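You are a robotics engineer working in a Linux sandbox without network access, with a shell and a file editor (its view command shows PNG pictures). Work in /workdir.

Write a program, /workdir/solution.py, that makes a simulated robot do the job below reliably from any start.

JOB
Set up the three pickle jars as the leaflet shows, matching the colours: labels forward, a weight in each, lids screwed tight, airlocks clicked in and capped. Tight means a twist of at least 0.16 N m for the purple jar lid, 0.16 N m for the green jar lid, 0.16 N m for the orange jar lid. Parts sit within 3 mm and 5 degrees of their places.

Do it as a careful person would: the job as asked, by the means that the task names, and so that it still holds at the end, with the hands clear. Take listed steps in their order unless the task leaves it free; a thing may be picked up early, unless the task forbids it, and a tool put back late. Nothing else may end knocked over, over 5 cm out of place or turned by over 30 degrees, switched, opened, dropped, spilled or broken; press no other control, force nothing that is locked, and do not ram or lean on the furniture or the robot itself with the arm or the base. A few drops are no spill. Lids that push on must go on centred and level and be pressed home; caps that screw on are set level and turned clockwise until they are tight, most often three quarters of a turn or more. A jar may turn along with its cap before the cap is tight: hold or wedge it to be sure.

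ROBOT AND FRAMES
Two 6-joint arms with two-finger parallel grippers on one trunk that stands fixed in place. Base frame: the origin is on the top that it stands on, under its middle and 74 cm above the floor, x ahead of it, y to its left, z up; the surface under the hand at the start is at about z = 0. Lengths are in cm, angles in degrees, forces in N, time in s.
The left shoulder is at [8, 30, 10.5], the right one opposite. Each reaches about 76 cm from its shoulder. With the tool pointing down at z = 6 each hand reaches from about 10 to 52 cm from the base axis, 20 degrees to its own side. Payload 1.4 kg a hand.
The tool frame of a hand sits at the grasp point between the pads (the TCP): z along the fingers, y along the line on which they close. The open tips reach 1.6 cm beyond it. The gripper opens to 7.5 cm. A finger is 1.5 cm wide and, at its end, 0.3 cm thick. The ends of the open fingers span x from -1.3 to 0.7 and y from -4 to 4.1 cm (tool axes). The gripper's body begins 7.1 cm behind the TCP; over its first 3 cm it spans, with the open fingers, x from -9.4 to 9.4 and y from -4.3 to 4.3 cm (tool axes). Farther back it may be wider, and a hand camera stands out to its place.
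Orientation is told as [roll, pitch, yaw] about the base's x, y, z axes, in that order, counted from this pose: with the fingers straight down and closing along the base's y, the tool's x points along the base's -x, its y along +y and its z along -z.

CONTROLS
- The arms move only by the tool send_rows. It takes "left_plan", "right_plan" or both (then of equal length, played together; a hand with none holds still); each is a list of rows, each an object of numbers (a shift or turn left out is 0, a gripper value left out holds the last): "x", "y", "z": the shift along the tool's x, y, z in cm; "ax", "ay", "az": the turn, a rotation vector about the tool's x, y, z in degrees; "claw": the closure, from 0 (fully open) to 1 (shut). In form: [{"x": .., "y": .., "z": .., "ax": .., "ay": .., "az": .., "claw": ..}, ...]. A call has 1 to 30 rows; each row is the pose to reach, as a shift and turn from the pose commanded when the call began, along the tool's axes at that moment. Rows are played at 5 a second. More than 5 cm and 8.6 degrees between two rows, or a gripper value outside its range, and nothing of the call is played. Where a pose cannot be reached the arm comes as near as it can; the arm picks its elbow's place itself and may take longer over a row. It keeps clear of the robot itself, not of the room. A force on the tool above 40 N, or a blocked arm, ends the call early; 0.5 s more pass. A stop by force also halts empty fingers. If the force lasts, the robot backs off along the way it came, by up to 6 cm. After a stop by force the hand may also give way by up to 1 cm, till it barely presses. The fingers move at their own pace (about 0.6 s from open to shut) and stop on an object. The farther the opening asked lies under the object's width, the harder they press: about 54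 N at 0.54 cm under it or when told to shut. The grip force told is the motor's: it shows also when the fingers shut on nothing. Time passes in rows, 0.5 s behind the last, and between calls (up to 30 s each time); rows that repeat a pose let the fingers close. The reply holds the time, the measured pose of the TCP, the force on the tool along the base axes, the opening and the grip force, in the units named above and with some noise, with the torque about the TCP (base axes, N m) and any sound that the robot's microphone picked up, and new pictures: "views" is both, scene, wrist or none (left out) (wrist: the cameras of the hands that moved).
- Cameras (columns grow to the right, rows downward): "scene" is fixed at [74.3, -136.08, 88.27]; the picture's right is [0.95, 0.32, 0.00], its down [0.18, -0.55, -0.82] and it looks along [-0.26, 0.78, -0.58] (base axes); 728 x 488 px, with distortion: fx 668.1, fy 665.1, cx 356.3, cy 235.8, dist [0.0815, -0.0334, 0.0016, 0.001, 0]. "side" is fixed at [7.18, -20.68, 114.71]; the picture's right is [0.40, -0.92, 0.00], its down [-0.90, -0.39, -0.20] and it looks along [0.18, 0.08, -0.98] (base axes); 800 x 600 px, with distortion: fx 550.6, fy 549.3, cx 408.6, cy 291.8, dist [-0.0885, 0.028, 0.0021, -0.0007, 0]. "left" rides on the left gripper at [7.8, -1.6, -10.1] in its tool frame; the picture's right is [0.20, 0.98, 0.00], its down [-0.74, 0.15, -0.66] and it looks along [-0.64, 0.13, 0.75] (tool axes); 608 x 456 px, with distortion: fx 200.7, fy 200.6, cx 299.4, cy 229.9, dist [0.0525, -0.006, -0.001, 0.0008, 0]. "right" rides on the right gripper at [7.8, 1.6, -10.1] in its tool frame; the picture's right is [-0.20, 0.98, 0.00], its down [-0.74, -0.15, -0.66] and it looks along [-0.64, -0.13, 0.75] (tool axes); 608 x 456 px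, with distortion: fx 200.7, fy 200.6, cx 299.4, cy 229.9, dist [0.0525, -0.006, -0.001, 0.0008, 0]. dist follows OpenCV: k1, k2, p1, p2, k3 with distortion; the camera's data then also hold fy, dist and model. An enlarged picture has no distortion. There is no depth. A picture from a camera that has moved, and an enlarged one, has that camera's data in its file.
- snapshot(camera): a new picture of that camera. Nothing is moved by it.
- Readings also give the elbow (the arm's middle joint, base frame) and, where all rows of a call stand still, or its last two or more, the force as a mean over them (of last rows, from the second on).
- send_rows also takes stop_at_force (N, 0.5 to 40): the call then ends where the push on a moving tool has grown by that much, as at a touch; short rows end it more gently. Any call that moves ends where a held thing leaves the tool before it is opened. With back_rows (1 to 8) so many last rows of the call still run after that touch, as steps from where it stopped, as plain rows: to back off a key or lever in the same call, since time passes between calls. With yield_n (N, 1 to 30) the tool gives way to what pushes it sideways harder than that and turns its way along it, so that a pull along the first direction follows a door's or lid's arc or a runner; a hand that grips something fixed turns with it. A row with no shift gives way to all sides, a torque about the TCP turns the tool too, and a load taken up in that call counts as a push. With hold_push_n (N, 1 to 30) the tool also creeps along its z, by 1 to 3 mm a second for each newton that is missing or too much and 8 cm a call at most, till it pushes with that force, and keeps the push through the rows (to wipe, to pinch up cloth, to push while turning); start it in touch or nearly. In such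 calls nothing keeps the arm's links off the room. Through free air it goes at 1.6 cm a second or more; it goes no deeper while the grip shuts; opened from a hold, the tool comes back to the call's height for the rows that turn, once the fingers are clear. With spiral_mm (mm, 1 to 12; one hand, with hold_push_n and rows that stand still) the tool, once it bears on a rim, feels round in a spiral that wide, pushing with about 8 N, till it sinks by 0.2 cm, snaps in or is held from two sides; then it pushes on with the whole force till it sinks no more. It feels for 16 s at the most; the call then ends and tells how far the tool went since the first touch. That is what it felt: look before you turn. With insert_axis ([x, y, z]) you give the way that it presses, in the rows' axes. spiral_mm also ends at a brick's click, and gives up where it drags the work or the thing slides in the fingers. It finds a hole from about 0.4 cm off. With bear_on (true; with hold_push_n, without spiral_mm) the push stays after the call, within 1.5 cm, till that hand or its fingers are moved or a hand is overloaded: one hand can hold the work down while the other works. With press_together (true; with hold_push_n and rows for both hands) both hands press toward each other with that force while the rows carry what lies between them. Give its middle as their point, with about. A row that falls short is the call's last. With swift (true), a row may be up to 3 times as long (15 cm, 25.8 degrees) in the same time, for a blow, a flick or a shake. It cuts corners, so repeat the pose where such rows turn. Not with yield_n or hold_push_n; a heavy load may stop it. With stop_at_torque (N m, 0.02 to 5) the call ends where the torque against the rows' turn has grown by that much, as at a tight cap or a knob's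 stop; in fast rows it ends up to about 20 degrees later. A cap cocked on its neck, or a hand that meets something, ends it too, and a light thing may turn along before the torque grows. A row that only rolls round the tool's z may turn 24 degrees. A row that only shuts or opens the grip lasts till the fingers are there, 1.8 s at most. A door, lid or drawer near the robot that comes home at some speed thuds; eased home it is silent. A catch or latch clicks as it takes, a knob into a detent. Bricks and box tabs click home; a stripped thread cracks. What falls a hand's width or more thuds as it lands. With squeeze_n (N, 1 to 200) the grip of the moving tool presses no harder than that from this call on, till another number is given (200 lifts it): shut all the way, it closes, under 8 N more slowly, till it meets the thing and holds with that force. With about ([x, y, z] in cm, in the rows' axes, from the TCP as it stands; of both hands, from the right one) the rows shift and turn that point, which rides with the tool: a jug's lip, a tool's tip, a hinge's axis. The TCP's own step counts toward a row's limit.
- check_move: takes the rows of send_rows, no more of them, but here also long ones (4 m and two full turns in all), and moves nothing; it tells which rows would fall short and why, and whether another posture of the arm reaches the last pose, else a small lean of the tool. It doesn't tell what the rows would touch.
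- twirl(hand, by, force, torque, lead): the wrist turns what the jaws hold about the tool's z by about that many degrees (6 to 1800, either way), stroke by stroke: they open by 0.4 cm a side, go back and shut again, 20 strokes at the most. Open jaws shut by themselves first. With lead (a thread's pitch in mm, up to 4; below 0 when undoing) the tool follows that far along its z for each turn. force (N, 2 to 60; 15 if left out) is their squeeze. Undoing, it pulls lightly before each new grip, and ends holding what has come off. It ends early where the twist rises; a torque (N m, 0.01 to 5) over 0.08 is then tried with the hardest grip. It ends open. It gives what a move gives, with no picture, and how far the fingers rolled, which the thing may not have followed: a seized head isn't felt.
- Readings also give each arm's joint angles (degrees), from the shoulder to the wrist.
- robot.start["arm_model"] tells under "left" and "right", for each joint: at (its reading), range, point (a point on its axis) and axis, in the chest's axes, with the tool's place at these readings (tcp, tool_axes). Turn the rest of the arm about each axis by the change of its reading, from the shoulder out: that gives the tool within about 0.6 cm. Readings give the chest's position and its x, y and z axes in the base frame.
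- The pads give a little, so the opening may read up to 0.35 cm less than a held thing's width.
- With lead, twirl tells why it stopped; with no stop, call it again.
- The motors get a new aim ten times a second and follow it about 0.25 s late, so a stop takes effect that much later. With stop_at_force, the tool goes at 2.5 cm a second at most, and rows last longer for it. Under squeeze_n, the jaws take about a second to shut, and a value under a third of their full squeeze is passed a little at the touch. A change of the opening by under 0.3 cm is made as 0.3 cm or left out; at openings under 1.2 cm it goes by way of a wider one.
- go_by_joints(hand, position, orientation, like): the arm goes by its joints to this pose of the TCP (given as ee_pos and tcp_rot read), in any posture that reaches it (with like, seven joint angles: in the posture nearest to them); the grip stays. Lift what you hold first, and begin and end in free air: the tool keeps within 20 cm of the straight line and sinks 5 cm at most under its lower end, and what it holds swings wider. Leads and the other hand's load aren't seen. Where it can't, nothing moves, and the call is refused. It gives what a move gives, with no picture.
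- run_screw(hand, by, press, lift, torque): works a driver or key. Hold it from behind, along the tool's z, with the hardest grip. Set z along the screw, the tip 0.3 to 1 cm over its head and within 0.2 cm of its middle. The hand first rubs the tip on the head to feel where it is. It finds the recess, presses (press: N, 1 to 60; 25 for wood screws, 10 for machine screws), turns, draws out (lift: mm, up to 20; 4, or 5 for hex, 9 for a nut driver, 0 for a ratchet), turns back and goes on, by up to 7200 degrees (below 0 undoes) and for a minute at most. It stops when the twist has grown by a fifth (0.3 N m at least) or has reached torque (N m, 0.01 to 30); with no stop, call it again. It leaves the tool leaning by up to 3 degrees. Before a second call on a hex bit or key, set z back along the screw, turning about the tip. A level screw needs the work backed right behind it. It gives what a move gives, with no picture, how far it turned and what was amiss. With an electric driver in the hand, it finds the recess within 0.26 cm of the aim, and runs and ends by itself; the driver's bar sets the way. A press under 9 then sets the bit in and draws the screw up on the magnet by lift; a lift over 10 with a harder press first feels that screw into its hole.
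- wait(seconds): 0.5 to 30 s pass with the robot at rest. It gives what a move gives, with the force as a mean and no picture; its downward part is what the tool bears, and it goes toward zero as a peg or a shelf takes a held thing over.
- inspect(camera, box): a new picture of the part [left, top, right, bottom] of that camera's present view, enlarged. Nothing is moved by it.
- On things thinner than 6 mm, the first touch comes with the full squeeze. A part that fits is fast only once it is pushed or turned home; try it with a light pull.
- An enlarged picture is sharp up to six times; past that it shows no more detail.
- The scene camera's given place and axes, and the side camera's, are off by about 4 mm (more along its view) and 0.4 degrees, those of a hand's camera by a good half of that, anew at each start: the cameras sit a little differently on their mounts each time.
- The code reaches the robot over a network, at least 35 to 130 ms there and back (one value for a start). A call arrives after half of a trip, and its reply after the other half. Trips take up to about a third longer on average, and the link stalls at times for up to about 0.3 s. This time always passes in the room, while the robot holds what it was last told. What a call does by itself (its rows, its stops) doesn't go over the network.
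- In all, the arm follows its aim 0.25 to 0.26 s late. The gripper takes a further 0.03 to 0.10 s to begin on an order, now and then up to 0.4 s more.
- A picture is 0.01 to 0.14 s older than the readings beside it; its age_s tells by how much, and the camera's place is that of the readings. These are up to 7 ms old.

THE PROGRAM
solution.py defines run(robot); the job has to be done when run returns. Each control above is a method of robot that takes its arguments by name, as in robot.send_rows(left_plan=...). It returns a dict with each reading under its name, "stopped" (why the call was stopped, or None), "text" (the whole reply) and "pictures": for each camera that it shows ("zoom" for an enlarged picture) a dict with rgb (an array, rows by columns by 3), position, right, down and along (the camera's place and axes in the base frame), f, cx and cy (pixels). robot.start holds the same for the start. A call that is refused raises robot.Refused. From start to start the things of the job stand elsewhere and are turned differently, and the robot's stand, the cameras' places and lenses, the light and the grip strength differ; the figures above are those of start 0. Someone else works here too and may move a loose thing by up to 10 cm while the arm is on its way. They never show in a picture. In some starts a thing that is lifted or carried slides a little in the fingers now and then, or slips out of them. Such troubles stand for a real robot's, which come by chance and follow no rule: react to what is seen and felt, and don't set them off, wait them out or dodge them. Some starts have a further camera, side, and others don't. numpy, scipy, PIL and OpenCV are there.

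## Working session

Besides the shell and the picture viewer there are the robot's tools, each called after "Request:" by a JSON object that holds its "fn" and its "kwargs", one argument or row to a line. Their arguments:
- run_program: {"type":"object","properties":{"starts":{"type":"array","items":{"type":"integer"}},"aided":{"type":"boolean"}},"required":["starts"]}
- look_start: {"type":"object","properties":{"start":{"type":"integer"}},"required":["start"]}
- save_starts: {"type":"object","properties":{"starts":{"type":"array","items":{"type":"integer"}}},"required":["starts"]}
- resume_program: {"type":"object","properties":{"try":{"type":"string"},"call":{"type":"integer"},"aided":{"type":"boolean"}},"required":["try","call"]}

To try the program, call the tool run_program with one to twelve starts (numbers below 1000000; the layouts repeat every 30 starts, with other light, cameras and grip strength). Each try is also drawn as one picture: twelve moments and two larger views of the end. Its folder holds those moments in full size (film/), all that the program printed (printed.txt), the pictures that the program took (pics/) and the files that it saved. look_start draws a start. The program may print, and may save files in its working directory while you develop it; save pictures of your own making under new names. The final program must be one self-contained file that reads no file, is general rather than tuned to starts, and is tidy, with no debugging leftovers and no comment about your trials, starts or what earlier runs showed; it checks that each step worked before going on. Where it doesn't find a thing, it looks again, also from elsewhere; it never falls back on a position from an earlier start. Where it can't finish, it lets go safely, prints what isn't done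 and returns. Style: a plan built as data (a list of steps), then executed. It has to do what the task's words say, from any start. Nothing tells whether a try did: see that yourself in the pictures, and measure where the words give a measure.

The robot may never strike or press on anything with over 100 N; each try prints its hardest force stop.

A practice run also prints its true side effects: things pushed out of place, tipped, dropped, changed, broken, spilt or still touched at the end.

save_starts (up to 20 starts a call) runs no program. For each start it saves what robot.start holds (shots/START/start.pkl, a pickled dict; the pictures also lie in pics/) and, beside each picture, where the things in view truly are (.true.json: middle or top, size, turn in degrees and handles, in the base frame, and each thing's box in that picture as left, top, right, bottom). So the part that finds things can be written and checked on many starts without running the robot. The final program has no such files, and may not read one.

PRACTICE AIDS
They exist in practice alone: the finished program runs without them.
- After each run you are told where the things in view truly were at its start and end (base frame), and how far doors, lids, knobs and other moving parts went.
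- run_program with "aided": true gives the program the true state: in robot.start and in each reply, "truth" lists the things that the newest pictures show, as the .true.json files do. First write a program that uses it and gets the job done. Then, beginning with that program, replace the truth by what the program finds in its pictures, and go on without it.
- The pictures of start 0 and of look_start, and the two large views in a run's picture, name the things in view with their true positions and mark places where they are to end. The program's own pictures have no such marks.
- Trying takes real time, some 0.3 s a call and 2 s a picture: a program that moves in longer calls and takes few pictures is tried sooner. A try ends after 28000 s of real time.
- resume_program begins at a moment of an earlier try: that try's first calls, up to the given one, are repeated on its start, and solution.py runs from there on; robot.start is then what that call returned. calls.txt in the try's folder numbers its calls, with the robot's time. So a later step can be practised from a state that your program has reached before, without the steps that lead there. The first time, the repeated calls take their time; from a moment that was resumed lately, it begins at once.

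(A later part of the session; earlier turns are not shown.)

```bash
cd /workdir && cat src/f_arm.py src/g_planning.py
```

```text
# ---------------------------------------------------------------- driving an arm

GENTLE = 9.0  # the force at which a careful move stops


def rows_to(start, aims):
    return [dict(zip(('x', 'y', 'z', 'ax', 'ay', 'az'), map(float, row))) for row in between(start, np.array(aims))]


def read_pose(reply, hand):
    pose = frame(reply[f'{hand}_ee_pos'])
    pose[:3, :3] = Rotation.from_euler('xyz', reply[f'{hand}_tcp_rot'], degrees=True).as_matrix()
    return pose @ FINGERS_DOWN


def white_balance(rgb):
    """Channel gains that make the picture's pale parts neutral."""
    pixels = rgb[::3, ::3].reshape(-1, 3) + 1.0
    pixels = pixels[(pixels.max(1) > 60) & (pixels.max(1) < 235)]
    gains = np.ones(3)
    for spread in (0.3, 0.15, 0.08):
        even = pixels * gains
        pale = even[np.ptp(even, axis=1) < spread * even.max(1)]
        if len(pale) > 100:
            gains /= np.median(pale / pale.mean(1, keepdims=True), 0)
    return gains


def zoom_box(view, points, margin=8):
    """The part of a picture, with the picture's proportions, that holds these points."""
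    pixels = np.clip(view.pixel(points), 0, view.size)
    share = np.clip(((np.ptp(pixels, axis=0) + 2 * margin) / view.size).max(), 0.17, 1)
    corner = np.clip((pixels.min(0) + pixels.max(0) - share * view.size) / 2, 0, (1 - share) * view.size)
    return [int(value) for value in (*corner, *(corner + share * view.size))]


class FixedCamera:
    def __init__(self, robot, name):
        self.robot, self.name = robot, name
        self.picture = robot.start['pictures'][name]
        self.balance = white_balance(self.picture['rgb'])
        self.pose = camera_pose(self.picture)

    def look(self, points=None):
        """A view; if points are given, enlarged to their part of the picture."""
        if points is None:
            picture = self.robot.snapshot(camera=self.name)['pictures'][self.name]
        else:
            box = zoom_box(View(self.picture, self.pose, self.balance), points)
            picture = self.robot.inspect(camera=self.name, box=box)['pictures']['zoom']
        return View(picture, self.pose, self.balance)


class Arm:
    """One arm. Its methods take and give true tool poses; its reading is what the motors tell."""

    def __init__(self, robot, hand, calibration):
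        self.robot, self.hand, self.calibration = robot, hand, calibration
        self.take(robot.start)
        self.picture = robot.start['pictures'][hand]
        self.balance = white_balance(self.picture['rgb'])
        calibration.mounts[hand] = np.linalg.inv(self.reading) @ camera_pose(self.picture)
        self.held = None
        self.hold = None  # the held thing's pose in the tool frame
        self.calibrated = False
        self.snaps = 0  # how many have been heard
        self.shunned = []  # tool poses from which something has gone wrong

    def take(self, reply):
        self.reading = read_pose(reply, self.hand)
        self.opening = reply[f'{self.hand}_grip_width']
        self.force = np.array(reply[f'{self.hand}_contact_force'])
        self.gripping = reply[f'{self.hand}_finger_force'] > 3

    @property
    def tool(self):
        return self.calibration.tool(self.hand, self.reading)

    @property
    def joints(self):
        return backward(self.hand, self.reading)

    @property
    def load(self):
        """The pose of the held thing."""
        return self.tool @ self.hold

    def pushing(self, force):
        """Options that keep a push straight down through a call."""
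        return {'hold_push_n': force, 'insert_axis': (-self.reading[2, :3]).tolist()}

    def send(self, rows, **options):
        """Play rows. Returns why they were stopped, or None."""
        reply = self.robot.send_rows(**{f'{self.hand}_plan': rows}, **options)
        self.take(reply)
        self.snaps += 'snap' in reply['text'].partition('heard:')[2].partition('\n')[0]
        return reply['stopped']

    def follow(self, tools, **options):
        """Go through these poses. Returns why the arm stopped short, or None."""
        aims = forward(self.hand, self.calibration.joints(self.hand, tools))
        stopped = None
        while len(aims) and not stopped:
            aims = np.concatenate([line(*pair, 4, 8) for pair in zip([self.reading, *aims], aims)])
            stopped = self.send(rows_to(self.reading, aims[:30]), **options)
            aims = aims[30:]
        return stopped

    def move(self, tool, step=1.0, **options):
        return self.follow(line(self.tool, tool, step), **options)

    def settle(self, tool, tolerance):
        """Go gently to a pose close by, and correct until the readings agree with it."""
        for _ in range(7):
            way, off = between(self.tool, tool), place(tool) - place(self.tool)
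            if norm(off[:2]) < tolerance and abs(off[2]) < max(tolerance, 0.15) and norm(way[3:]) < 1:
                return
            share = max(0.5, 1 - 0.12 / max(norm(off), 0.01))
            self.move(self.tool @ frame(share * way[:3], way[3:]), 0.5, stop_at_force=GENTLE)
            self.check_load()
        if norm(place(tool) - place(self.tool)) > tolerance + 0.3:
            raise Trouble(f'the {self.hand} hand is held back')

    def press(self, force):
        self.send([{}] * 6, **self.pushing(force))

    def bear_down(self, most):
        """Press straight down, ever harder, until there is a snap or the force is most; then ease off."""
        start, joints, snaps = self.reading, self.joints, self.snaps
        aim = start
        for force in np.arange(4, 1.8 * most, 2.5):
            aim, before = strained(self.hand, joints, -force * Z), aim
            if self.send(rows_to(before, [aim] * 3)):
                return
            if self.snaps > snaps or self.force[2] > most:
                break
        self.send(rows_to(aim, line(aim, start, 0.3, 1.0)[-30:]))

    def withdraw(self, way):
        """Move off by a shift, also after a push that has left the arm strained."""
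        goal = moved(self.tool, way)
        if not self.move(goal) and norm(place(self.tool) - place(goal)) > 0.4:
            self.move(goal)

    def set_opening(self, width):
        if abs(self.opening - width) > 0.15:
            self.send([{'claw': float(np.clip(1 - width / FULLY_OPEN, 0, 1))}] * 2)

    def grip(self, thing, squeeze):
        """Shut the fingers. True if they stop at the thing's width."""
        self.send([{'claw': 1.0}] * 5, squeeze_n=squeeze)
        return abs(self.opening - thing.shape.grip_width + 0.1) < 0.4

    @property
    def has_lost_load(self):
        return self.held is not None and self.opening < 0.6 * self.held.shape.grip_width

    def check_load(self):
        if self.has_lost_load:
            raise Trouble(f'the {self.held} has slipped out of the fingers')

    def look(self, points=None):
        """A view from the hand's camera; if points are given, enlarged to their part of the picture."""
        if points is None:
            picture = self.robot.snapshot(camera=self.hand)['pictures'][self.hand]
        else:
            whole = View(self.picture, self.calibration.camera(self.hand, self.reading), self.balance)
            picture = self.robot.inspect(camera=self.hand, box=zoom_box(whole, points))['pictures']['zoom']
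        self.reading = camera_pose(picture) @ np.linalg.inv(self.calibration.mounts[self.hand])
        return View(picture, self.calibration.camera(self.hand, self.reading), self.balance)

    def screens(self):
        """Convex point sets that make up the arm."""
        upper, fore, wrist, _ = links(self.hand, backward(self.hand, self.tool))
        hand = (*finger_points(self.opening), grid((-9.8, 0.5), (-4.4, 4.4), (-7.2, -9.3)), rings((3, -9), (3, -19)) - 4.4 * X)
        return [apply(self.tool, points) for points in hand] + [
            apply(wrist, grid((-9, 3), (-3, 3), (-2, 10))), apply(fore, rings((3.5, -3), (3.5, FOREARM + 3))),
            apply(upper, rings((4, -3), (4, UPPER_ARM + 3))), BASES[self.hand] + rings((5, -10.5), (5, 3))]


# ---------------------------------------------------------------- planning

AZIMUTHS = np.arange(0, 360, 10.0)
REGRASP_COST = 3.0
RISE = {'jar': 7.0, 'weight': 4.5, 'lid': 4.0, 'airlock': 4.5, 'cap': 4.0, 'stand': 4.0}
OPENING = {'jar': 7.5, 'weight': 3.6, 'lid': 7.5, 'airlock': 4.5, 'cap': 5.4, 'stand': 6.2}
# Where a finger hooks a thing to drag it: how far behind its middle, how high, and how far the tip goes beyond.
HOOKS = {'weight': (0.7, 2.45, 1.0), 'lid': (0.97, 2.4, 1.0), 'airlock': (0.5, 2.9, 1.8), 'cap': (1.88, 1.6, 1.0)}


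def grasps(thing):
    """The tool poses that can hold a thing, in the thing's frame, and how little each is liked."""
    if thing.kind == 'airlock':
        azimuths, tilts, rolls = grid((180,), np.r_[19:162:7], (0, 180)).T
    else:
        sides = {'jar': (0, 90, 180, 270), 'stand': (0, 180)}.get(thing.kind, (0,))
        azimuths, tilts, rolls = grid(sides, np.r_[{'jar': 10, 'weight': 5}.get(thing.kind, -20):46:5, 48, 51], (0,)).T
    liking = 0.025 * np.abs(tilts - {'jar': 20, 'weight': 22, 'airlock': 70}.get(thing.kind, 15))
    return frame(thing.shape.grip_z * Z) @ facing(azimuths, tilts, rolls) @ frame(-Z), liking


def blindness(thing):
    """The extra cost of each grasp for fitting a part: in the hand, a jar is measured by its label."""
    return 12 * (grasps(thing)[0][:, 1, 0] > -0.3) * (thing.kind == 'jar')


def likenesses(thing, pose):
    """The pose and those that look the same."""
    if thing.kind in ('jar', 'stand'):
        return pose[None]
    if not 45 < lean(pose) < 135:
        return pose @ spin(Z, AZIMUTHS)
    return pose @ spin(Z, bearing(pose[2, :2]) + np.arange(-24, 25, 6))


def resting(thing, spots, yaws):
    """The poses, by spot and yaw, of a thing that lies on the table with its middle over the spots."""
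    poses = frame(np.pad(spots, ((0, 0), (0, 1)))[:, None], np.outer(yaws, Z))
    if thing.kind == 'airlock':
        return poses @ frame(thing.shape.grip_width / 2 * Z, -90 * Y) @ frame(-thing.shape.middle * Z)
    return poses


def as_balls(points):
    return np.concatenate([points, np.zeros(points.shape[:-1] + (1,))], -1)


def room_round(thing, poses, solids):
    return clearance(as_balls(apply(poses, thing.points(np.eye(4)))), solids)


def hardship(arm, tools, opening, solids, least=0.35, easy=2.0):
    """How awkward each tool pose is: 0 with room all round, infinite out of reach or nearer than least to anything."""
    stack = tools.reshape(-1, 4, 4)
    if not len(stack):
        return np.zeros(0)
    joints = arm.calibration.joints(arm.hand, stack)
    room = np.minimum(joints - JOINT_LOW, JOINT_HIGH - joints).min(-1)
    cost = np.where(room > 1.5, ramp(room, 12, 0) + np.abs(joints[:, 4:]) @ [0.005, 0.003], np.inf)
    cost[(np.abs(joints[:, 4]) > 75) | (joints[:, 1] < -35)] = np.inf
    for shunned in arm.shunned:
        cost += 2 * (norm(place(stack) - place(shunned)) < 8) * ramp(norm(stack[:, :3, :3] - shunned[:3, :3]).max(1), 0.5, 0)
    able = np.flatnonzero(np.isfinite(cost))
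    for some in np.array_split(able, 1 + len(able) // 400) if len(able) else ():
        gap = least_gap(arm, stack[some], joints[some], opening, solids, None, easy)
        cost[some] += np.where(gap < least, np.inf, 4 * ramp(gap, easy, 0) ** 2)
    return cost.reshape(tools.shape[:-2])


def least_gap(arm, tools, joints, opening, solids, load, enough):
    """The gap that arm, hand and load leave. The fingertips may come closer to the table than the rest."""
    own = hand_balls(arm.hand, opening)
    hand = carried(tools, own if load is None else np.vstack([own, as_balls(load)]))
    balls = np.concatenate([hand, arm_balls(arm.hand, joints)], 1)
    over_table = balls[..., 2] - balls[..., 3]
    over_table[:, np.flatnonzero(own[:, 2] > 0)] *= 3
    from_upper_arm = apply(np.linalg.inv(links(arm.hand, joints)[0]), hand[..., :3])
    from_upper_arm[..., 2] -= np.clip(from_upper_arm[..., 2], 0, UPPER_ARM)
    return np.min([clearance(balls, solids, enough), over_table.min(1),
                   (norm(from_upper_arm) - hand[..., 3] - 4.5).min(1)], 0)


def grasp_costs(arm, thing, poses, solids):
    """How awkward it is to come down on a thing at each of these poses with each grasp."""
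    holds, liking = grasps(thing)
    tools = poses[:, None] @ holds
    cost = np.zeros(tools.shape[:2]) + liking + (0 if arm.calibrated else 1.5)
    for share in (0, 1, 0.5):
        able = np.isfinite(cost)
        raised = moved(tools[able], share * RISE[thing.kind] * Z)
        cost[able] += hardship(arm, raised, OPENING[thing.kind], solids) * (1 if share == 0 else 0.3)
    return cost


def placing_costs(arm, thing, poses, solids):
    """The same for bringing the thing there, which takes room for the thing itself."""
    room = room_round(thing, poses, solids)
    return grasp_costs(arm, thing, poses, solids) + np.where(room < 0.3, np.inf, 3 * ramp(room, 3.5, 0))[:, None]


def taking_cost(thing, solids):
    return min(grasp_costs(arm, thing, likenesses(thing, thing.pose), solids[arm]).min() for arm in solids)


def onward_costs(thing, rests, parking, ending):
    """For each resting pose, the cost of going on from it or from one that looks the same."""
    onward = np.min([(parking[arm] + ending[arm].min(0)).min(1) for arm in parking], 0).reshape(rests.shape[:2])
    if thing.kind in ROUND:
        onward[:] = onward.min(1, keepdims=True)
    return onward.ravel()


@dataclass
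class Move:
    """Taking a thing up at one pose and bringing it to another."""
    arm: Arm
    start: np.ndarray
    grasp: np.ndarray
    end: np.ndarray
    cost: float  # of this move and of those that have to follow
    final: bool

    @property
    def tools(self):
        return np.array([self.start, self.end]) @ self.grasp


def cheapest_move(thing, goals, extras, rests, solids):
    """The first move of the easiest way to one of the goals, by way of up to two resting poses; or None.

    There are extra costs by goal and grasp, and each arm has its own solids.
    """
    holds, _ = grasps(thing)
    starts = likenesses(thing, thing.pose)
    taking = {arm: grasp_costs(arm, thing, starts, solids[arm]) for arm in solids}
    if not any(np.isfinite(costs).any() for costs in taking.values()):
        return None

    def best(ends, costs, final):
        totals = {arm: taking[arm].min(0) + costs[arm].min(0) for arm in solids}
        arm = min(solids, key=lambda arm: totals[arm].min())
        hold = totals[arm].argmin()
        return Move(arm, starts[taking[arm][:, hold].argmin()], holds[hold], ends[costs[arm][:, hold].argmin()],
                    totals[arm][hold], final)

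    ending = {arm: placing_costs(arm, thing, goals, solids[arm]) + extras for arm in solids}
    move = best(goals, ending, True)
    least = sum(min(costs.min() for costs in both.values()) for both in (taking, ending))
    if move.cost > least + REGRASP_COST and len(rests):
        parking = {arm: placing_costs(arm, thing, rests.reshape(-1, 4, 4), solids[arm]) for arm in solids}
        for _ in range(2):
            onward = onward_costs(thing, rests, parking, ending) + REGRASP_COST
            ending = {arm: parking[arm] + onward[:, None] for arm in solids}
            move = min(move, best(rests.reshape(-1, 4, 4), ending, False), key=lambda move: move.cost)
    return move if np.isfinite(move.cost) else None


@dataclass
class Drag:
    """Pulling a thing along the table with the back of a shut finger."""
    arm: Arm
    hook: np.ndarray  # the tool's pose, counted from the spot under the thing's middle
    pull: np.ndarray  # the finger's way in one stroke
    gain: np.ndarray  # the thing's way in one stroke
    tools: np.ndarray
    cost: float


def hooks(thing, heading):
    """Tool poses that hook a thing's far edge, from the spot under its middle; the finger's and the thing's way."""
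    behind, height, beyond = HOOKS[thing.kind]
    out = spin(Z, heading)[:3, 0]
    contact, pull, gain = behind * out, -4 * out, -3.3 * out
    if thing.kind == 'airlock':
        axis = unit(thing.pose[:3, 2] * [1, 1, 0])
        if abs(axis @ out) > 0.85:
            contact, beyond = axis * (3.35 if axis @ out > 0 else -1.05), 1.0
        else:
            contact, pull, gain = contact + axis, -3 * out, -1.7 * unit(out - axis * (axis @ out))
    tilts, rolls = grid((50, 56, 62, 66, 70, 73), (-90, 90)).T
    offsets = np.outer(np.sign(rolls), Y) * (0.3 + 0.115 * beyond) + (beyond - 1.6) * Z
    return frame(contact + height * Z) @ facing(heading, tilts, rolls) @ frame(offsets), pull, gain


def cheapest_drag(thing, solids):
    """The first stroke of the easiest drag toward a place where the thing can be taken up; or None."""
    if thing.kind not in HOOKS or np.isfinite(taking_cost(thing, solids)):
        return None
    drags, spot = [], thing.middle * [1, 1, 0]
    for arm, turn in itertools.product(solids, range(-60, 61, 10)):
        choices, pull, gain = hooks(thing, bearing(spot - BASES[arm.hand]) + turn)
        tools = moved(choices[:, None], spot + np.array([0.4 * Z, 3.5 * Z, pull / 2 + 0.4 * Z, pull + 0.4 * Z]))
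        raised = [solid.at(frame(0.8 * Z)) for solid in solids[arm]]
        costs = hardship(arm, tools, 0, raised, least=0.2) @ [1, 0.3, 0.15, 0.15] + 0.03 * (180 - lean(choices))
        if np.isfinite(costs.min()):
            poses = moved(thing.pose, np.outer(np.arange(1, 9), gain))
            free = np.minimum.accumulate(room_round(thing, poses, solids[arm])) > 0.3
            taking = [grasp_costs(arm, thing, likenesses(thing, pose), solids[arm]).min() for pose in poses[free]]
            nearer = norm(spot - BASES[arm.hand]) - norm(spot + gain - BASES[arm.hand])
            onward = np.min(taking + np.arange(len(taking)), initial=30 - 3 * nearer if free[0] and nearer > 0.5 else np.inf)
            drags.append(Drag(arm, choices[costs.argmin()], pull, gain, tools[costs.argmin()], costs.min() + onward))
    return min((drag for drag in drags if np.isfinite(drag.cost)), key=lambda drag: drag.cost, default=None)


def within_limits(arm, tools):
    """The poses, or those near them that the arm can take."""
    shift = arm.calibration.shift(arm.hand)
    joints = np.clip(backward(arm.hand, moved(tools, -shift), JOINT_LOW[2] + 3), JOINT_LOW + 3, JOINT_HIGH - 3)
    return moved(forward(arm.hand, joints), shift)


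def sweep(arm, start, end, parts):
    """Poses between two, swinging round the arm's base and about the vertical, so that a load stays upright."""
    ends = moved(np.array([start, end]), -BASES[arm.hand])
    headings = bearing(place(ends))
    ends = spin(-Z, headings) @ ends
    twists = wrapped(bearing(ends[:, :3, 1]) - 90)
    first, last = spin(-Z, twists) @ frame(-place(ends)) @ ends
    share = np.c_[1 - parts, parts]
    tools = frame(share @ place(ends), np.outer(share @ twists, Z)) @ first @ frame(turn=np.outer(parts, between(first, last)[3:]))
    return moved(spin(Z, share @ headings) @ tools, BASES[arm.hand])


def leg(arm, start, end):
    """Poses from one to another: in a sweep if there is a load and the joints allow, else straight by the joints."""
    first, last = backward(arm.hand, start), backward(arm.hand, end)
    count = math.ceil(max(np.abs(last - first).max() / 5, norm(place(end) - place(start)) / 2, 1))
    for _ in range(2):
        parts = np.linspace(0, 1, count + 1)
        tools = forward(arm.hand, np.linspace(first, last, count + 1))
        if arm.held:
            swept = sweep(arm, start, end, parts)
            joints = backward(arm.hand, swept[1:-1])
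            if ((joints > JOINT_LOW) & (joints < JOINT_HIGH)).all() and (np.abs(np.diff(joints, axis=0)) < 20).all():
                tools = swept
        steps = between(tools[:-1], tools[1:])
        count = math.ceil(count * max(norm(steps[:, :3]).max() / 2.8, norm(steps[:, 3:]).max() / 7, 1))
    return tools[1:]


def route(arm, goal, solids, random):
    """The best of several ways from where the tool is to a goal, or None."""
    start = arm.tool
    load = arm.held.points(arm.hold) if arm.held else None

    def gaps(tools):
        return least_gap(arm, tools, backward(arm.hand, tools), arm.opening, solids, load, 3.0)

    def rate(*stops):
        """By how much a way comes too near to anything, its cost, and its poses."""
        stops = [start, *stops, goal]
        tools = np.concatenate([leg(arm, *pair) for pair in zip(stops, stops[1:])])
        gap = gaps(tools)
        if gap.min() < min(0.8, end_gaps.min() - 0.2) or (gap < 0).sum() > 2:
            return np.inf, np.inf, tools
        cost = 0.03 * len(tools) + 0.5 * (ramp(gap, 3, 0) ** 2).sum()
        if arm.held:
            leaning = lean(tools @ arm.hold).max() - lean(ends @ arm.hold).max()
            cost += 0.1 * place(tools)[:, 2].max() + 0.05 * leaning
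            if arm.held.kind == 'jar' and leaning > 12:
                return np.inf, np.inf, tools
        wanted = np.minimum(1.5, (end_gaps + 0.25 * norm(place(tools)[:, None] - place(ends))).min(1) - 0.15)
        return np.maximum(wanted - gap, 0).sum(), cost, tools

    def above(tool, z, inward=0.0):
        outward = unit((place(tool) - BASES[arm.hand]) * [1, 1, 0])
        return within_limits(arm, moved(tool, max(0, z - place(tool)[2]) * Z - inward * outward))

    ends = np.array([start, goal])
    end_gaps, heights = gaps(ends), place(ends)[:, 2]
    ways = [rate()] + [rate(*(above(end, heights.max() + more) for end in ends)) for more in (0.5, 3, 6, 10, 15, 22)]
    while len(ways) < 100 and min(way[0] for way in ways) > 0.02 * (len(ways) - 7):
        z, inward, rise = heights.max() + random.uniform(2, 25), random.uniform(-8, 20, 2), heights + random.uniform(0, 8, 2)
        ways.append(rate(above(start, rise[0]), above(start, z, inward[0]), above(goal, z, inward[1]), above(goal, rise[1])))
    _, cost, tools = min(ways, key=lambda way: 10 * way[0] + way[1])
    return tools if np.isfinite(cost) else None
```

```bash
cd /workdir && cat src/h_bench.py src/i_finder.py
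```

```text
# ---------------------------------------------------------------- the work top: what is where, and getting about

PARKING = 20
# The quality of a fit from which a thing counts as seen where it is expected.
SEEN = {'jar': 0.33, 'weight': 0.5, 'lid': 0.42, 'airlock': 0.3, 'cap': 0.45, 'rack': 0.45, 'stand': 0.55, 'leaflet': 0.6}


def parked(hand, outward):
    """The tool's pose with the arm drawn in and turned so far away from the other."""
    return forward(hand, np.array([outward if hand == 'left' else -outward, -20, 100, 75, 0, 0.0]))


def fence_round(points, margin):
    """Walls at a margin round points of the table."""
    corners = cv2.convexHull(np.float32(points[:, :2]))
    corners = np.pad(cv2.approxPolyDP(corners, 3, True)[:, 0], ((0, 0), (0, 1)))
    return [block(200, 20, 0, 100).at(frame(corner, bearing(onward - corner) * Z) @ frame(-(20 + margin) * Y))
            for corner, onward in zip(corners, np.roll(corners, -1, 0))]


class Bench:
    def __init__(self, robot):
        self.robot = robot
        self.calibration = Calibration({})
        self.arms = {hand: Arm(robot, hand, self.calibration) for hand in BASES}
        self.things = []
        self.walls = []
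        self.unseen = []  # solids that stand in for things not found yet
        self.random = np.random.default_rng(0)

    def find(self, kind, colour=None):
        return [thing for thing in self.things if thing.kind == kind and colour in (None, thing.colour)]

    def besides(self, *things):
        return [other for other in self.things if other not in things]

    def other(self, arm):
        return next(other for other in self.arms.values() if other is not arm)

    def arm_for(self, point):
        """The arm that best takes a look at a point."""
        return min(self.arms.values(), key=lambda arm: norm(point - BASES[arm.hand]) + 25 * (not arm.calibrated))

    def fence_in(self):
        """The room's walls are not measured: the arms stay over the part of the table that is in use."""
        known = [thing.middle for thing in self.things]
        for hand, base in BASES.items():
            known += [place(tool) + rings((5, 0)) for tool in (read_pose(self.robot.start, hand), parked(hand, PARKING))]
            known.append(base + rings((9, 0)))
        self.walls = fence_round(np.vstack(known), 13)

    def solids(self, arm, things=None):
        """All that an arm has to keep clear of: as it is now, or among the given things with the other arm parked."""
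        other = self.other(arm)
        tool = other.tool if things is None else parked(other.hand, PARKING)
        balls = np.vstack([arm_balls(other.hand, backward(other.hand, tool)), carried(tool, np.array([(-1, 0, -8, 11.0)]))])
        return (ROBOT_SOLIDS + self.walls + self.unseen + [drum(radius, -radius, radius).at(frame(middle)) for *middle, radius in balls]
                + solids_of(self.besides(arm.held) if things is None else things))

    def travel(self, arm, goal):
        way = route(arm, goal, self.solids(arm), self.random)
        if way is None:
            raise Trouble(f'the {arm.hand} arm has no clear way')
        stopped = arm.follow(way)
        arm.check_load()
        for tolerance in (0.3, 1.0):
            if not stopped and norm(place(arm.tool) - place(goal)) > tolerance:
                stopped = arm.move(goal)
        if stopped or norm(place(arm.tool) - place(goal)) > 1.5:
            raise Trouble(f'the {arm.hand} arm did not get there: {stopped}')

    def rise(self, arm):
        """Lift the tool over all that stands near it."""
        near = [thing.points() for thing in self.besides(arm.held) if thing.kind in PARTS and norm(thing.middle - place(arm.tool)) < 15]
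        height = max([9.6] + [points[:, 2].max() for points in near]) + 3 + 5 * (arm.held is not None) - place(arm.tool)[2]
        if height > 0:
            arm.follow(within_limits(arm, line(arm.tool, moved(arm.tool, height * Z))))

    def park(self, arm, outward=PARKING):
        if norm(place(arm.tool) - place(parked(arm.hand, outward))) > 3:
            self.travel(arm, parked(arm.hand, outward))

    def engage(self, arm):
        """Get an arm ready for work: the other one out of the way, and its own errors known."""
        self.park(self.other(arm))
        if not arm.calibrated:
            self.calibrate(arm)

    def viewpoint(self, arm, point, distance, azimuth, tilt):
        """A tool pose with a clear view of a point, about so far ahead of the fingers and pointing about so."""
        heading = bearing(point - BASES[arm.hand])
        azimuths, tilts, distances = grid(heading + np.arange(-120, 121, 15), np.arange(-10, 71, 10),
                                          distance * np.array([1, 0.7, 1.4, 2])).T
        tools = frame(point) @ facing(azimuths, tilts) @ frame(-distances[:, None] * Z)
        solids = self.solids(arm)
        least = 1.5 if arm.calibrated else 3.5
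        cost = hardship(arm, tools, arm.opening, solids, least=least, easy=least + 1.5)
        cost += np.abs(wrapped(azimuths - azimuth)) / 25 + np.abs(tilts - tilt) / 15 + 2 * np.abs(np.log(distances / distance))
        able = np.flatnonzero(np.isfinite(cost))
        if not len(able):
            raise Trouble(f'the {arm.hand} arm cannot get a view of it')
        eyes = place(tools[able] @ self.calibration.mounts[arm.hand])
        rays = point + np.linspace(0.05, 1, 20)[:, None] * (eyes[:, None] - point)
        others = [solid for solid in solids if solid.distance(point) > 1.0]
        cost[able] += 5 * ramp(clearance(np.pad(rays, ((0, 0), (0, 0), (0, 1))), others), 2, 0)
        return tools[cost.argmin()]

    def face(self, arm, point, distance, azimuth=None, tilt=30):
        """Bring an arm's camera to a view of a point, by default from the side of the arm's base."""
        azimuth = bearing(point - BASES[arm.hand]) if azimuth is None else azimuth
        self.travel(arm, self.viewpoint(arm, point, distance, azimuth, tilt))

    def screens(self, thing):
        """All that may hide a thing."""
        screens = [rings((4.5, 0), (4.5, 6))] + [screen for arm in self.arms.values() for screen in arm.screens()]
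        for arm in self.arms.values():
            if arm.held:
                arm.held.pose = arm.load
        for other in self.besides(thing):
            below = thing.pocket and other.pocket == thing.pocket and other.shape.seat < thing.shape.seat
            if not below and (other.kind not in ('rack', 'stand') or thing.kind == 'stand'):
                screens.append(np.maximum(other.points(), [-np.inf, -np.inf, RACK_TOP]) if other.pocket else other.points())
        return screens

    def view(self, eye, thing, points=None):
        """A view of a thing from an arm or a fixed camera; if points are given, enlarged to their part of the picture."""
        view = eye.look(points)
        view.screens = self.screens(thing)
        return view

    def sight_rack(self, arm):
        """The rack's pose as the arm has to aim at it from here, or None; each sighting improves the calibration."""
        rack, = self.find('rack')
        view = self.view(arm, rack)
        local = self.calibration.learn(arm.hand, arm.reading, view, rack)
        rack.pose = self.calibration.rack()
        return local

    def calibrate(self, arm):
        """Look at the rack with the wrist in many postures."""
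        rack, = self.find('rack')
        sightings = 0
        for along, distance, azimuth, tilt in ((0, 20, 0, 35), (0, 16, -60, 25), (-6, 12, -90, 45), (6, 12, -20, 55),
                                               (-5, 12, 0, 10), (6, 12, 50, 45), (0, 16, 90, 25), (0, 14, 20, 20)):
            point = place(rack.pose @ frame([along, 0, 2]))
            self.face(arm, point, distance, bearing(point - BASES[arm.hand]) + azimuth, tilt)
            sightings += self.sight_rack(arm) is not None
        if sightings < 4:
            raise Trouble(f'the {arm.hand} hand camera does not make out the rack')
        arm.calibrated = True

    def measure(self, eye, thing, doubt=1.0):
        """Measure a thing that lies within a few times doubt of where it was. Returns its pose as it is seen, or None."""
        middle, points = thing.middle, thing.points()
        view = self.view(eye, thing, points + 1.5 * doubt * np.sign(points - middle))
        turns = doubt * np.linspace(-36, 36, 7) if thing.shape.period > 1 or lean(thing.pose) > 30 else np.zeros(1)
        poses = spread(turned(thing.pose, np.outer(turns, Z), middle), grid(*2 * [doubt * np.linspace(-2.5, 2.5, 15)], (0,)))
        found = best_of([fit_resting(view, thing, thing.pose, doubt), locate(view, thing, poses, 3, 0.8 * doubt)])
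        if found.quality < SEEN[thing.kind] or found.in_sight < 0.25:
            return None
        if thing.kind == 'jar':
            note_labels(view, thing, found)
        if not thing.pocket:
            thing.pose = found.pose
            thing.pose = moved(found.pose, (middle - thing.middle) * Z)
        return found.pose

    def measure_held(self, arm):
        """Measure how the held thing sits in the fingers. True if it is seen there."""
        arm.check_load()
        thing = arm.held
        thing.pose = arm.load
        view = arm.look(thing.points() + 0.8 * np.sign(thing.points() - thing.middle))
        view.screens = arm.screens()[:4]
        found = fit_held(view, thing, arm.tool, arm.hold)
        if found.quality < SEEN[thing.kind]:
            return False
        if thing.kind == 'jar':
            note_labels(view, thing, found)
            if max(found.by_piece[-4:]) < 0.5:
                return False
        thing.pose, arm.hold = found.pose, np.linalg.inv(arm.tool) @ found.pose
        return True




# ---------------------------------------------------------------- finding the things

# A weight may pass for a cap, but no cap for a weight; so the weight is tried first.
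WANTED = [(kind, colour) for kind in ('lid', 'airlock', 'jar') for colour in COLOURS] + 3 * [('weight', None), ('cap', None)]
# The piece that tells a part from others of its colour, and how well it and the whole have to fit.
TELLING = {'jar': (0, 0.33), 'weight': (1, 0.42), 'lid': (2, 0.45), 'airlock': (2, 0.42), 'cap': (1, 0.48)}


def table_spots(step):
    """Spots of the table's plane about as far out as the arms reach."""
    spots = grid(np.arange(-4, 95, step), np.arange(-115, 115, step), (0,))
    return spots[np.min([norm(spots - base) for base in BASES.values()], 0) < 88]


def spots_round(middle, reach, step):
    return middle * [1, 1, 0] + grid(*2 * [np.arange(-reach, reach + 0.01, step)], (0,))


class Finder(Bench):
    def __init__(self, robot):
        super().__init__(robot)
        self.cameras = [FixedCamera(robot, name) for name in ('side', 'scene') if name in robot.start['pictures']]
        self.pockets = {}  # each colour's x along the rack
        self.homes = []  # the stand as it was first seen, if it has been
        self.let_downs = []  # things that were not there when the hand came for them

    def missing(self):
        return list(collections.Counter(WANTED) - collections.Counter((thing.kind, thing.colour) for thing in self.things))

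    def seat(self, kind, colour):
        return self.calibration.rack() @ frame([self.pockets[colour], 0, SHAPES[kind].seat])

    def fitted(self, kind, colour):
        return next((thing for thing in self.find(kind) if thing.pocket == colour), None)

    def on_table(self, kind, spots):
        """The poses in which a thing may lie at those of the spots that are free."""
        taken = ROBOT_SOLIDS + solids_of(self.things)
        return spread(stances(kind), spots[clearance(as_balls(spots[:, None] + Z), taken, 2.0) > 0.8])

    def places(self, kind):
        """The poses among which a thing is sought."""
        spots, rack = table_spots({'rack': 2, 'leaflet': 3, 'stand': 1.5}.get(kind, 0.8)), place(self.calibration.rack())
        if kind == 'rack':
            return spread(stances(kind), spots[(spots[:, 0] > 10) & (norm(spots) < 80)])
        poses = self.on_table(kind, spots[norm(spots - rack) < 70])
        if kind == 'leaflet':
            return poses[(norm(place(poses) - rack) > 20) & ((unit(place(poses) - rack) * poses[:, :3, 1]).sum(1) > 0.75)]
        return poses

    def seek_large(self, kind, eyes):
        """Find the rack, the leaflet or the stand, unless it is known."""
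        if self.find(kind):
            return
        thing = Thing(kind, None, np.eye(4))
        fits = [locate(self.view(eye, thing), thing, self.places(kind), 8, 5 if kind == 'leaflet' else 3) for eye in eyes]
        found = best_of(found for found in fits if found and found.quality > SEEN[kind] + 0.1 and found.in_sight > 0.45)
        if not found:
            return
        thing.pose = found.pose
        self.things.append(thing)
        if kind == 'rack':
            self.calibration.state[-3:] = *place(thing.pose)[:2], bearing(thing.pose[:3, 0])
        elif kind == 'stand':
            self.homes = self.homes or [Thing(kind, None, thing.pose)]
            thing.pose = swung(thing.pose, 180 * (thing.pose[:3, 0] @ self.homes[0].pose[:3, 0] < 0))

    def identify(self, eye, colour, spot):
        """Enlarge a spot. Returns the part of this colour (None: white) that it shows most likely, and the merit of that."""
        view = self.view(eye, Thing('cap', None, frame(spot)), spot + grid((-4.5, 4.5), (-4.5, 4.5), (0, 9 if colour else 2)))
        choices = [(None, -1)]
        for kind in dict.fromkeys(kind for kind, wanted in WANTED if wanted == colour):
            thing, (piece, least) = Thing(kind, colour, frame(spot)), TELLING[kind]
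            found = locate(view, thing, self.poses_near(kind, spot), 3 if kind in ROUND else 6, 1.0)
            if found and found.in_sight > 0.45:
                thing.pose = found.pose
                if kind == 'jar':
                    note_labels(view, thing, found)
                doubts = sum(old.kind == kind and norm(old.middle - thing.middle) < 2 for old in self.let_downs)
                choices.append((thing, (found.quality + found.by_piece[piece]) / 2 - least - 0.06 * doubts))
                if choices[-1][1] > 0.05:
                    break
        return max(choices, key=lambda choice: choice[1])

    def pocket_spots(self):
        """The middles of the pockets that are thought to be empty."""
        spots = apply(self.calibration.rack(), np.outer(POCKETS, X))
        return [spot for spot in spots if all(norm((thing.middle - spot)[:2]) > 2.5 for thing in self.things if thing.kind in PARTS)]

    def poses_near(self, kind, spot):
        """The poses in which a part may rest near a spot: on the table, or in the pocket there."""
        for pocket in self.pocket_spots():
            if norm(pocket - spot) < 2.5:
                poses = stances(kind, (0, 25, 50, 180) if kind == 'airlock' else None)
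                return spread(poses, spots_round(pocket, 0.5 if kind == 'jar' else 2.5, 0.5) + POCKET_FLOOR * Z)
        return self.on_table(kind, spots_round(spot, 4, 0.4))

    def candidates(self, eye):
        """Give the parts, with their merits, that this eye sees where one of the missing ones may be."""
        tried = []
        for kind, colour in self.missing():
            if (kind, colour) not in self.missing():
                continue
            sought = Thing(kind, colour, np.eye(4))
            view = self.view(eye, sought)
            if colour is None:
                view.screens += [thing.points() for thing in self.find('rack') + self.find('stand')]
            poses = likely_poses(view, sought, self.places(kind), 4 if colour else 10, 5)
            for spot in [place(pose @ frame(sought.shape.middle * Z)) * [1, 1, 0] for pose in poses] + self.pocket_spots():
                if (kind, colour) in self.missing() and not any(old == colour and norm(at - spot) < 2.5 for old, at in tried):
                    tried.append((colour, spot))
                    yield self.identify(eye, colour, spot)

    def is_new(self, thing):
        """Whether a part is one of the missing ones, and at a free place."""
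        others = solids_of(self.besides(*self.find('rack')))
        return (thing.kind, thing.colour) in self.missing() and clearance(as_balls(thing.middle), others) > 0.5

    def seek_parts(self, eyes, checked):
        """Find those of the missing parts that these eyes see; go closer to doubtful ones at spots not checked yet."""
        doubtful = []
        for eye in eyes:
            for thing, merit in self.candidates(eye):
                if merit > 0.12 and self.is_new(thing):
                    self.things.append(thing)
                elif merit > -0.1:
                    doubtful.append((thing, merit))
        for thing, merit in sorted(doubtful, key=lambda choice: -choice[1]):
            spot = thing.middle * [1, 1, 0]
            if self.is_new(thing) and all(norm(spot - old) > 2.5 for old in checked):
                checked.append(spot)
                self.allow_for_missing()
                with contextlib.suppress(Trouble):
                    arm = self.arm_for(spot)
                    self.engage(arm)
                    self.face(arm, thing.middle, 14)
                    thing, merit = self.identify(arm, thing.colour, spot)
                if merit > 0 and self.is_new(thing):
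                    self.things.append(thing)

    def allow_for_missing(self):
        """Keep the arms above the parts that may be anywhere."""
        height = max(({'jar': 9.6, 'airlock': 7.6}.get(kind, 2.5) for kind, _ in self.missing()), default=0)
        self.unseen = [block(200, 200, 0, height)] if height else []

    def eyes(self):
        return self.cameras + [arm for arm in self.arms.values() if arm.calibrated]

    def poses_to_search_from(self):
        """Move the arms to one pose after another, and give the eyes that have a new view each time."""
        yield self.eyes()
        for hand, outward in itertools.product(('right', 'left'), (60, -20, PARKING)):
            with contextlib.suppress(Trouble):
                self.rise(self.arms[hand])
                self.park(self.arms[hand], outward)
                yield self.eyes()
        for arm in (self.arms['right'], self.arms['left']):
            for distance, heading in itertools.product((45, 22, 65), range(-60, 91, 30)):
                spot = BASES[arm.hand] * [1, 1, 0] + distance * spin(Z, heading if arm.hand == 'right' else -heading)[:3, 0]
                if clearance(as_balls(spot + Z), self.walls + solids_of(self.find('leaflet'))) > 3:
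                    with contextlib.suppress(Trouble):
                        self.engage(arm)
                        self.face(arm, spot, 22, tilt=10)
                        yield [arm]

    def search(self):
        """Look from ever new places until no part is missing."""
        checked = []
        for eyes in self.poses_to_search_from():
            self.seek_large('stand', eyes)
            self.seek_parts(eyes, checked)
            self.allow_for_missing()
            if not self.missing():
                return self.fence_in()
        self.unseen = []
        raise Trouble('not found: ' + ', '.join(str(Thing(*wanted, None)) for wanted in self.missing()))

    def lose(self, thing):
        self.things.remove(thing)
        raise Trouble(f'the {thing} is no longer where it was')

    def review(self, *exempt):
        """Check with the fixed cameras that the loose things are where they were."""
        unchecked = [thing for thing in self.besides(*exempt) if thing.loose]
        for camera in self.cameras:
            view = camera.look() if unchecked else None
            for thing in unchecked[:]:
                view.screens = self.screens(thing)
                if view.shows(view.pixel(thing.points())).all() and view.hides(thing.points()).mean() < 0.1:
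                    poses = spread(thing.pose[None], spots_round(0 * Z, 0.8, 0.4))
                    if contrasts(view, likeness(view, thing), thing.kind, poses).max() > 0.2:
                        unchecked.remove(thing)
                    elif all(self.measure(eye, thing) is None for eye in self.cameras):
                        self.lose(thing)

    def read_label(self, jar):
        """Turn a jar's frame so that its label is in front."""
        def sure():
            return np.ptp(np.sort(jar.labels)[-2:]) > 0.6

        for camera in self.cameras:
            if not sure():
                self.measure(camera, jar, 0.5)
        arm = self.arm_for(jar.middle)
        azimuths = bearing(jar.pose[:3, 1]) + 90 * np.arange(4)
        for face in np.argsort(np.abs(wrapped(azimuths - bearing(jar.middle - BASES[arm.hand])))):
            if not sure() and jar.labels[face] > -0.7:
                with contextlib.suppress(Trouble):
                    self.engage(arm)
                    self.face(arm, jar.middle, 10, azimuths[face], 25)
                    self.measure(arm, jar)
        face = np.argmax(jar.labels)
        jar.pose, jar.labels = jar.pose @ FACES[face], np.roll(jar.labels, -face)

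    def align(self, camera):
        """Correct a fixed camera's pose, so that it sees the rack where the arm does."""
        rack, = self.find('rack')
        view = self.view(camera, rack, rack.points() + 3 * np.sign(rack.points() - rack.middle))
        leeway = freedom(rack.pose, place(camera.pose), camera.pose[:3, :3], [0.6, 0.6, 0.7], [0.4] * 3)
        found = fit(view, rack, rack.pose, leeway, search_reaches(3 * view.focal[0] / view.depth(rack.middle)))
        if found.quality > SEEN['rack'] and found.in_sight > 0.3:
            camera.pose = rack.pose @ np.linalg.inv(found.pose) @ camera.pose

    def read_rack(self):
        """Turn the rack's frame so that its labels are in front, and tell the pockets by their colours."""
        rack, = self.find('rack')
        arm, labels = self.arms['right'], np.zeros((2, 3, 3))
        nearer = 180 * ((rack.middle - BASES[arm.hand]) @ rack.pose[:3, 1] < 0)
        for along, side in itertools.product((0, -8, 8), (nearer, nearer + 180)):
            with contextlib.suppress(Trouble):
                self.face(arm, place(rack.pose @ spin(Z, side) @ frame([along, -4.5, 1])), 12, bearing(rack.pose[:3, 1]) + side)
                seen = self.sight_rack(arm)
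                labels += rack_labels(self.view(arm, rack), rack.pose if seen is None else seen)
            (best, face, order), (second, *_), *_ = sorted(
                ((labels[face, range(3), order].sum(), face, order)
                 for face in range(2) for order in itertools.permutations(range(3))), reverse=True)
            if best > second + 0.2:
                self.calibration.state[-1] += 180 * face
                rack.pose = self.calibration.rack()
                self.pockets = {COLOURS[colour]: x for colour, x in zip(order, POCKETS)}
                return
        raise Trouble("the rack's labels cannot be made out")

    def survey(self):
        """Find the rack and the leaflet, and learn the errors of the right arm and the fixed cameras."""
        self.things, self.unseen = [], [block(200, 200, 0, 9.6)]
        for outward in (None, PARKING, 50, -20):
            for arm in self.arms.values() if outward else ():
                with contextlib.suppress(Trouble):
                    self.park(arm, outward)
            self.seek_large('rack', self.cameras)
            if self.find('rack'):
                self.seek_large('leaflet', self.cameras)
                self.seek_large('leaflet', self.arms.values())
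            if self.find('leaflet'):
                break
        else:
            raise Trouble('the rack and the leaflet are not both in sight')
        self.fence_in()
        self.park(self.arms['left'])
        self.calibrate(self.arms['right'])
        self.park(self.arms['right'])
        for camera in self.cameras:
            self.align(camera)
```

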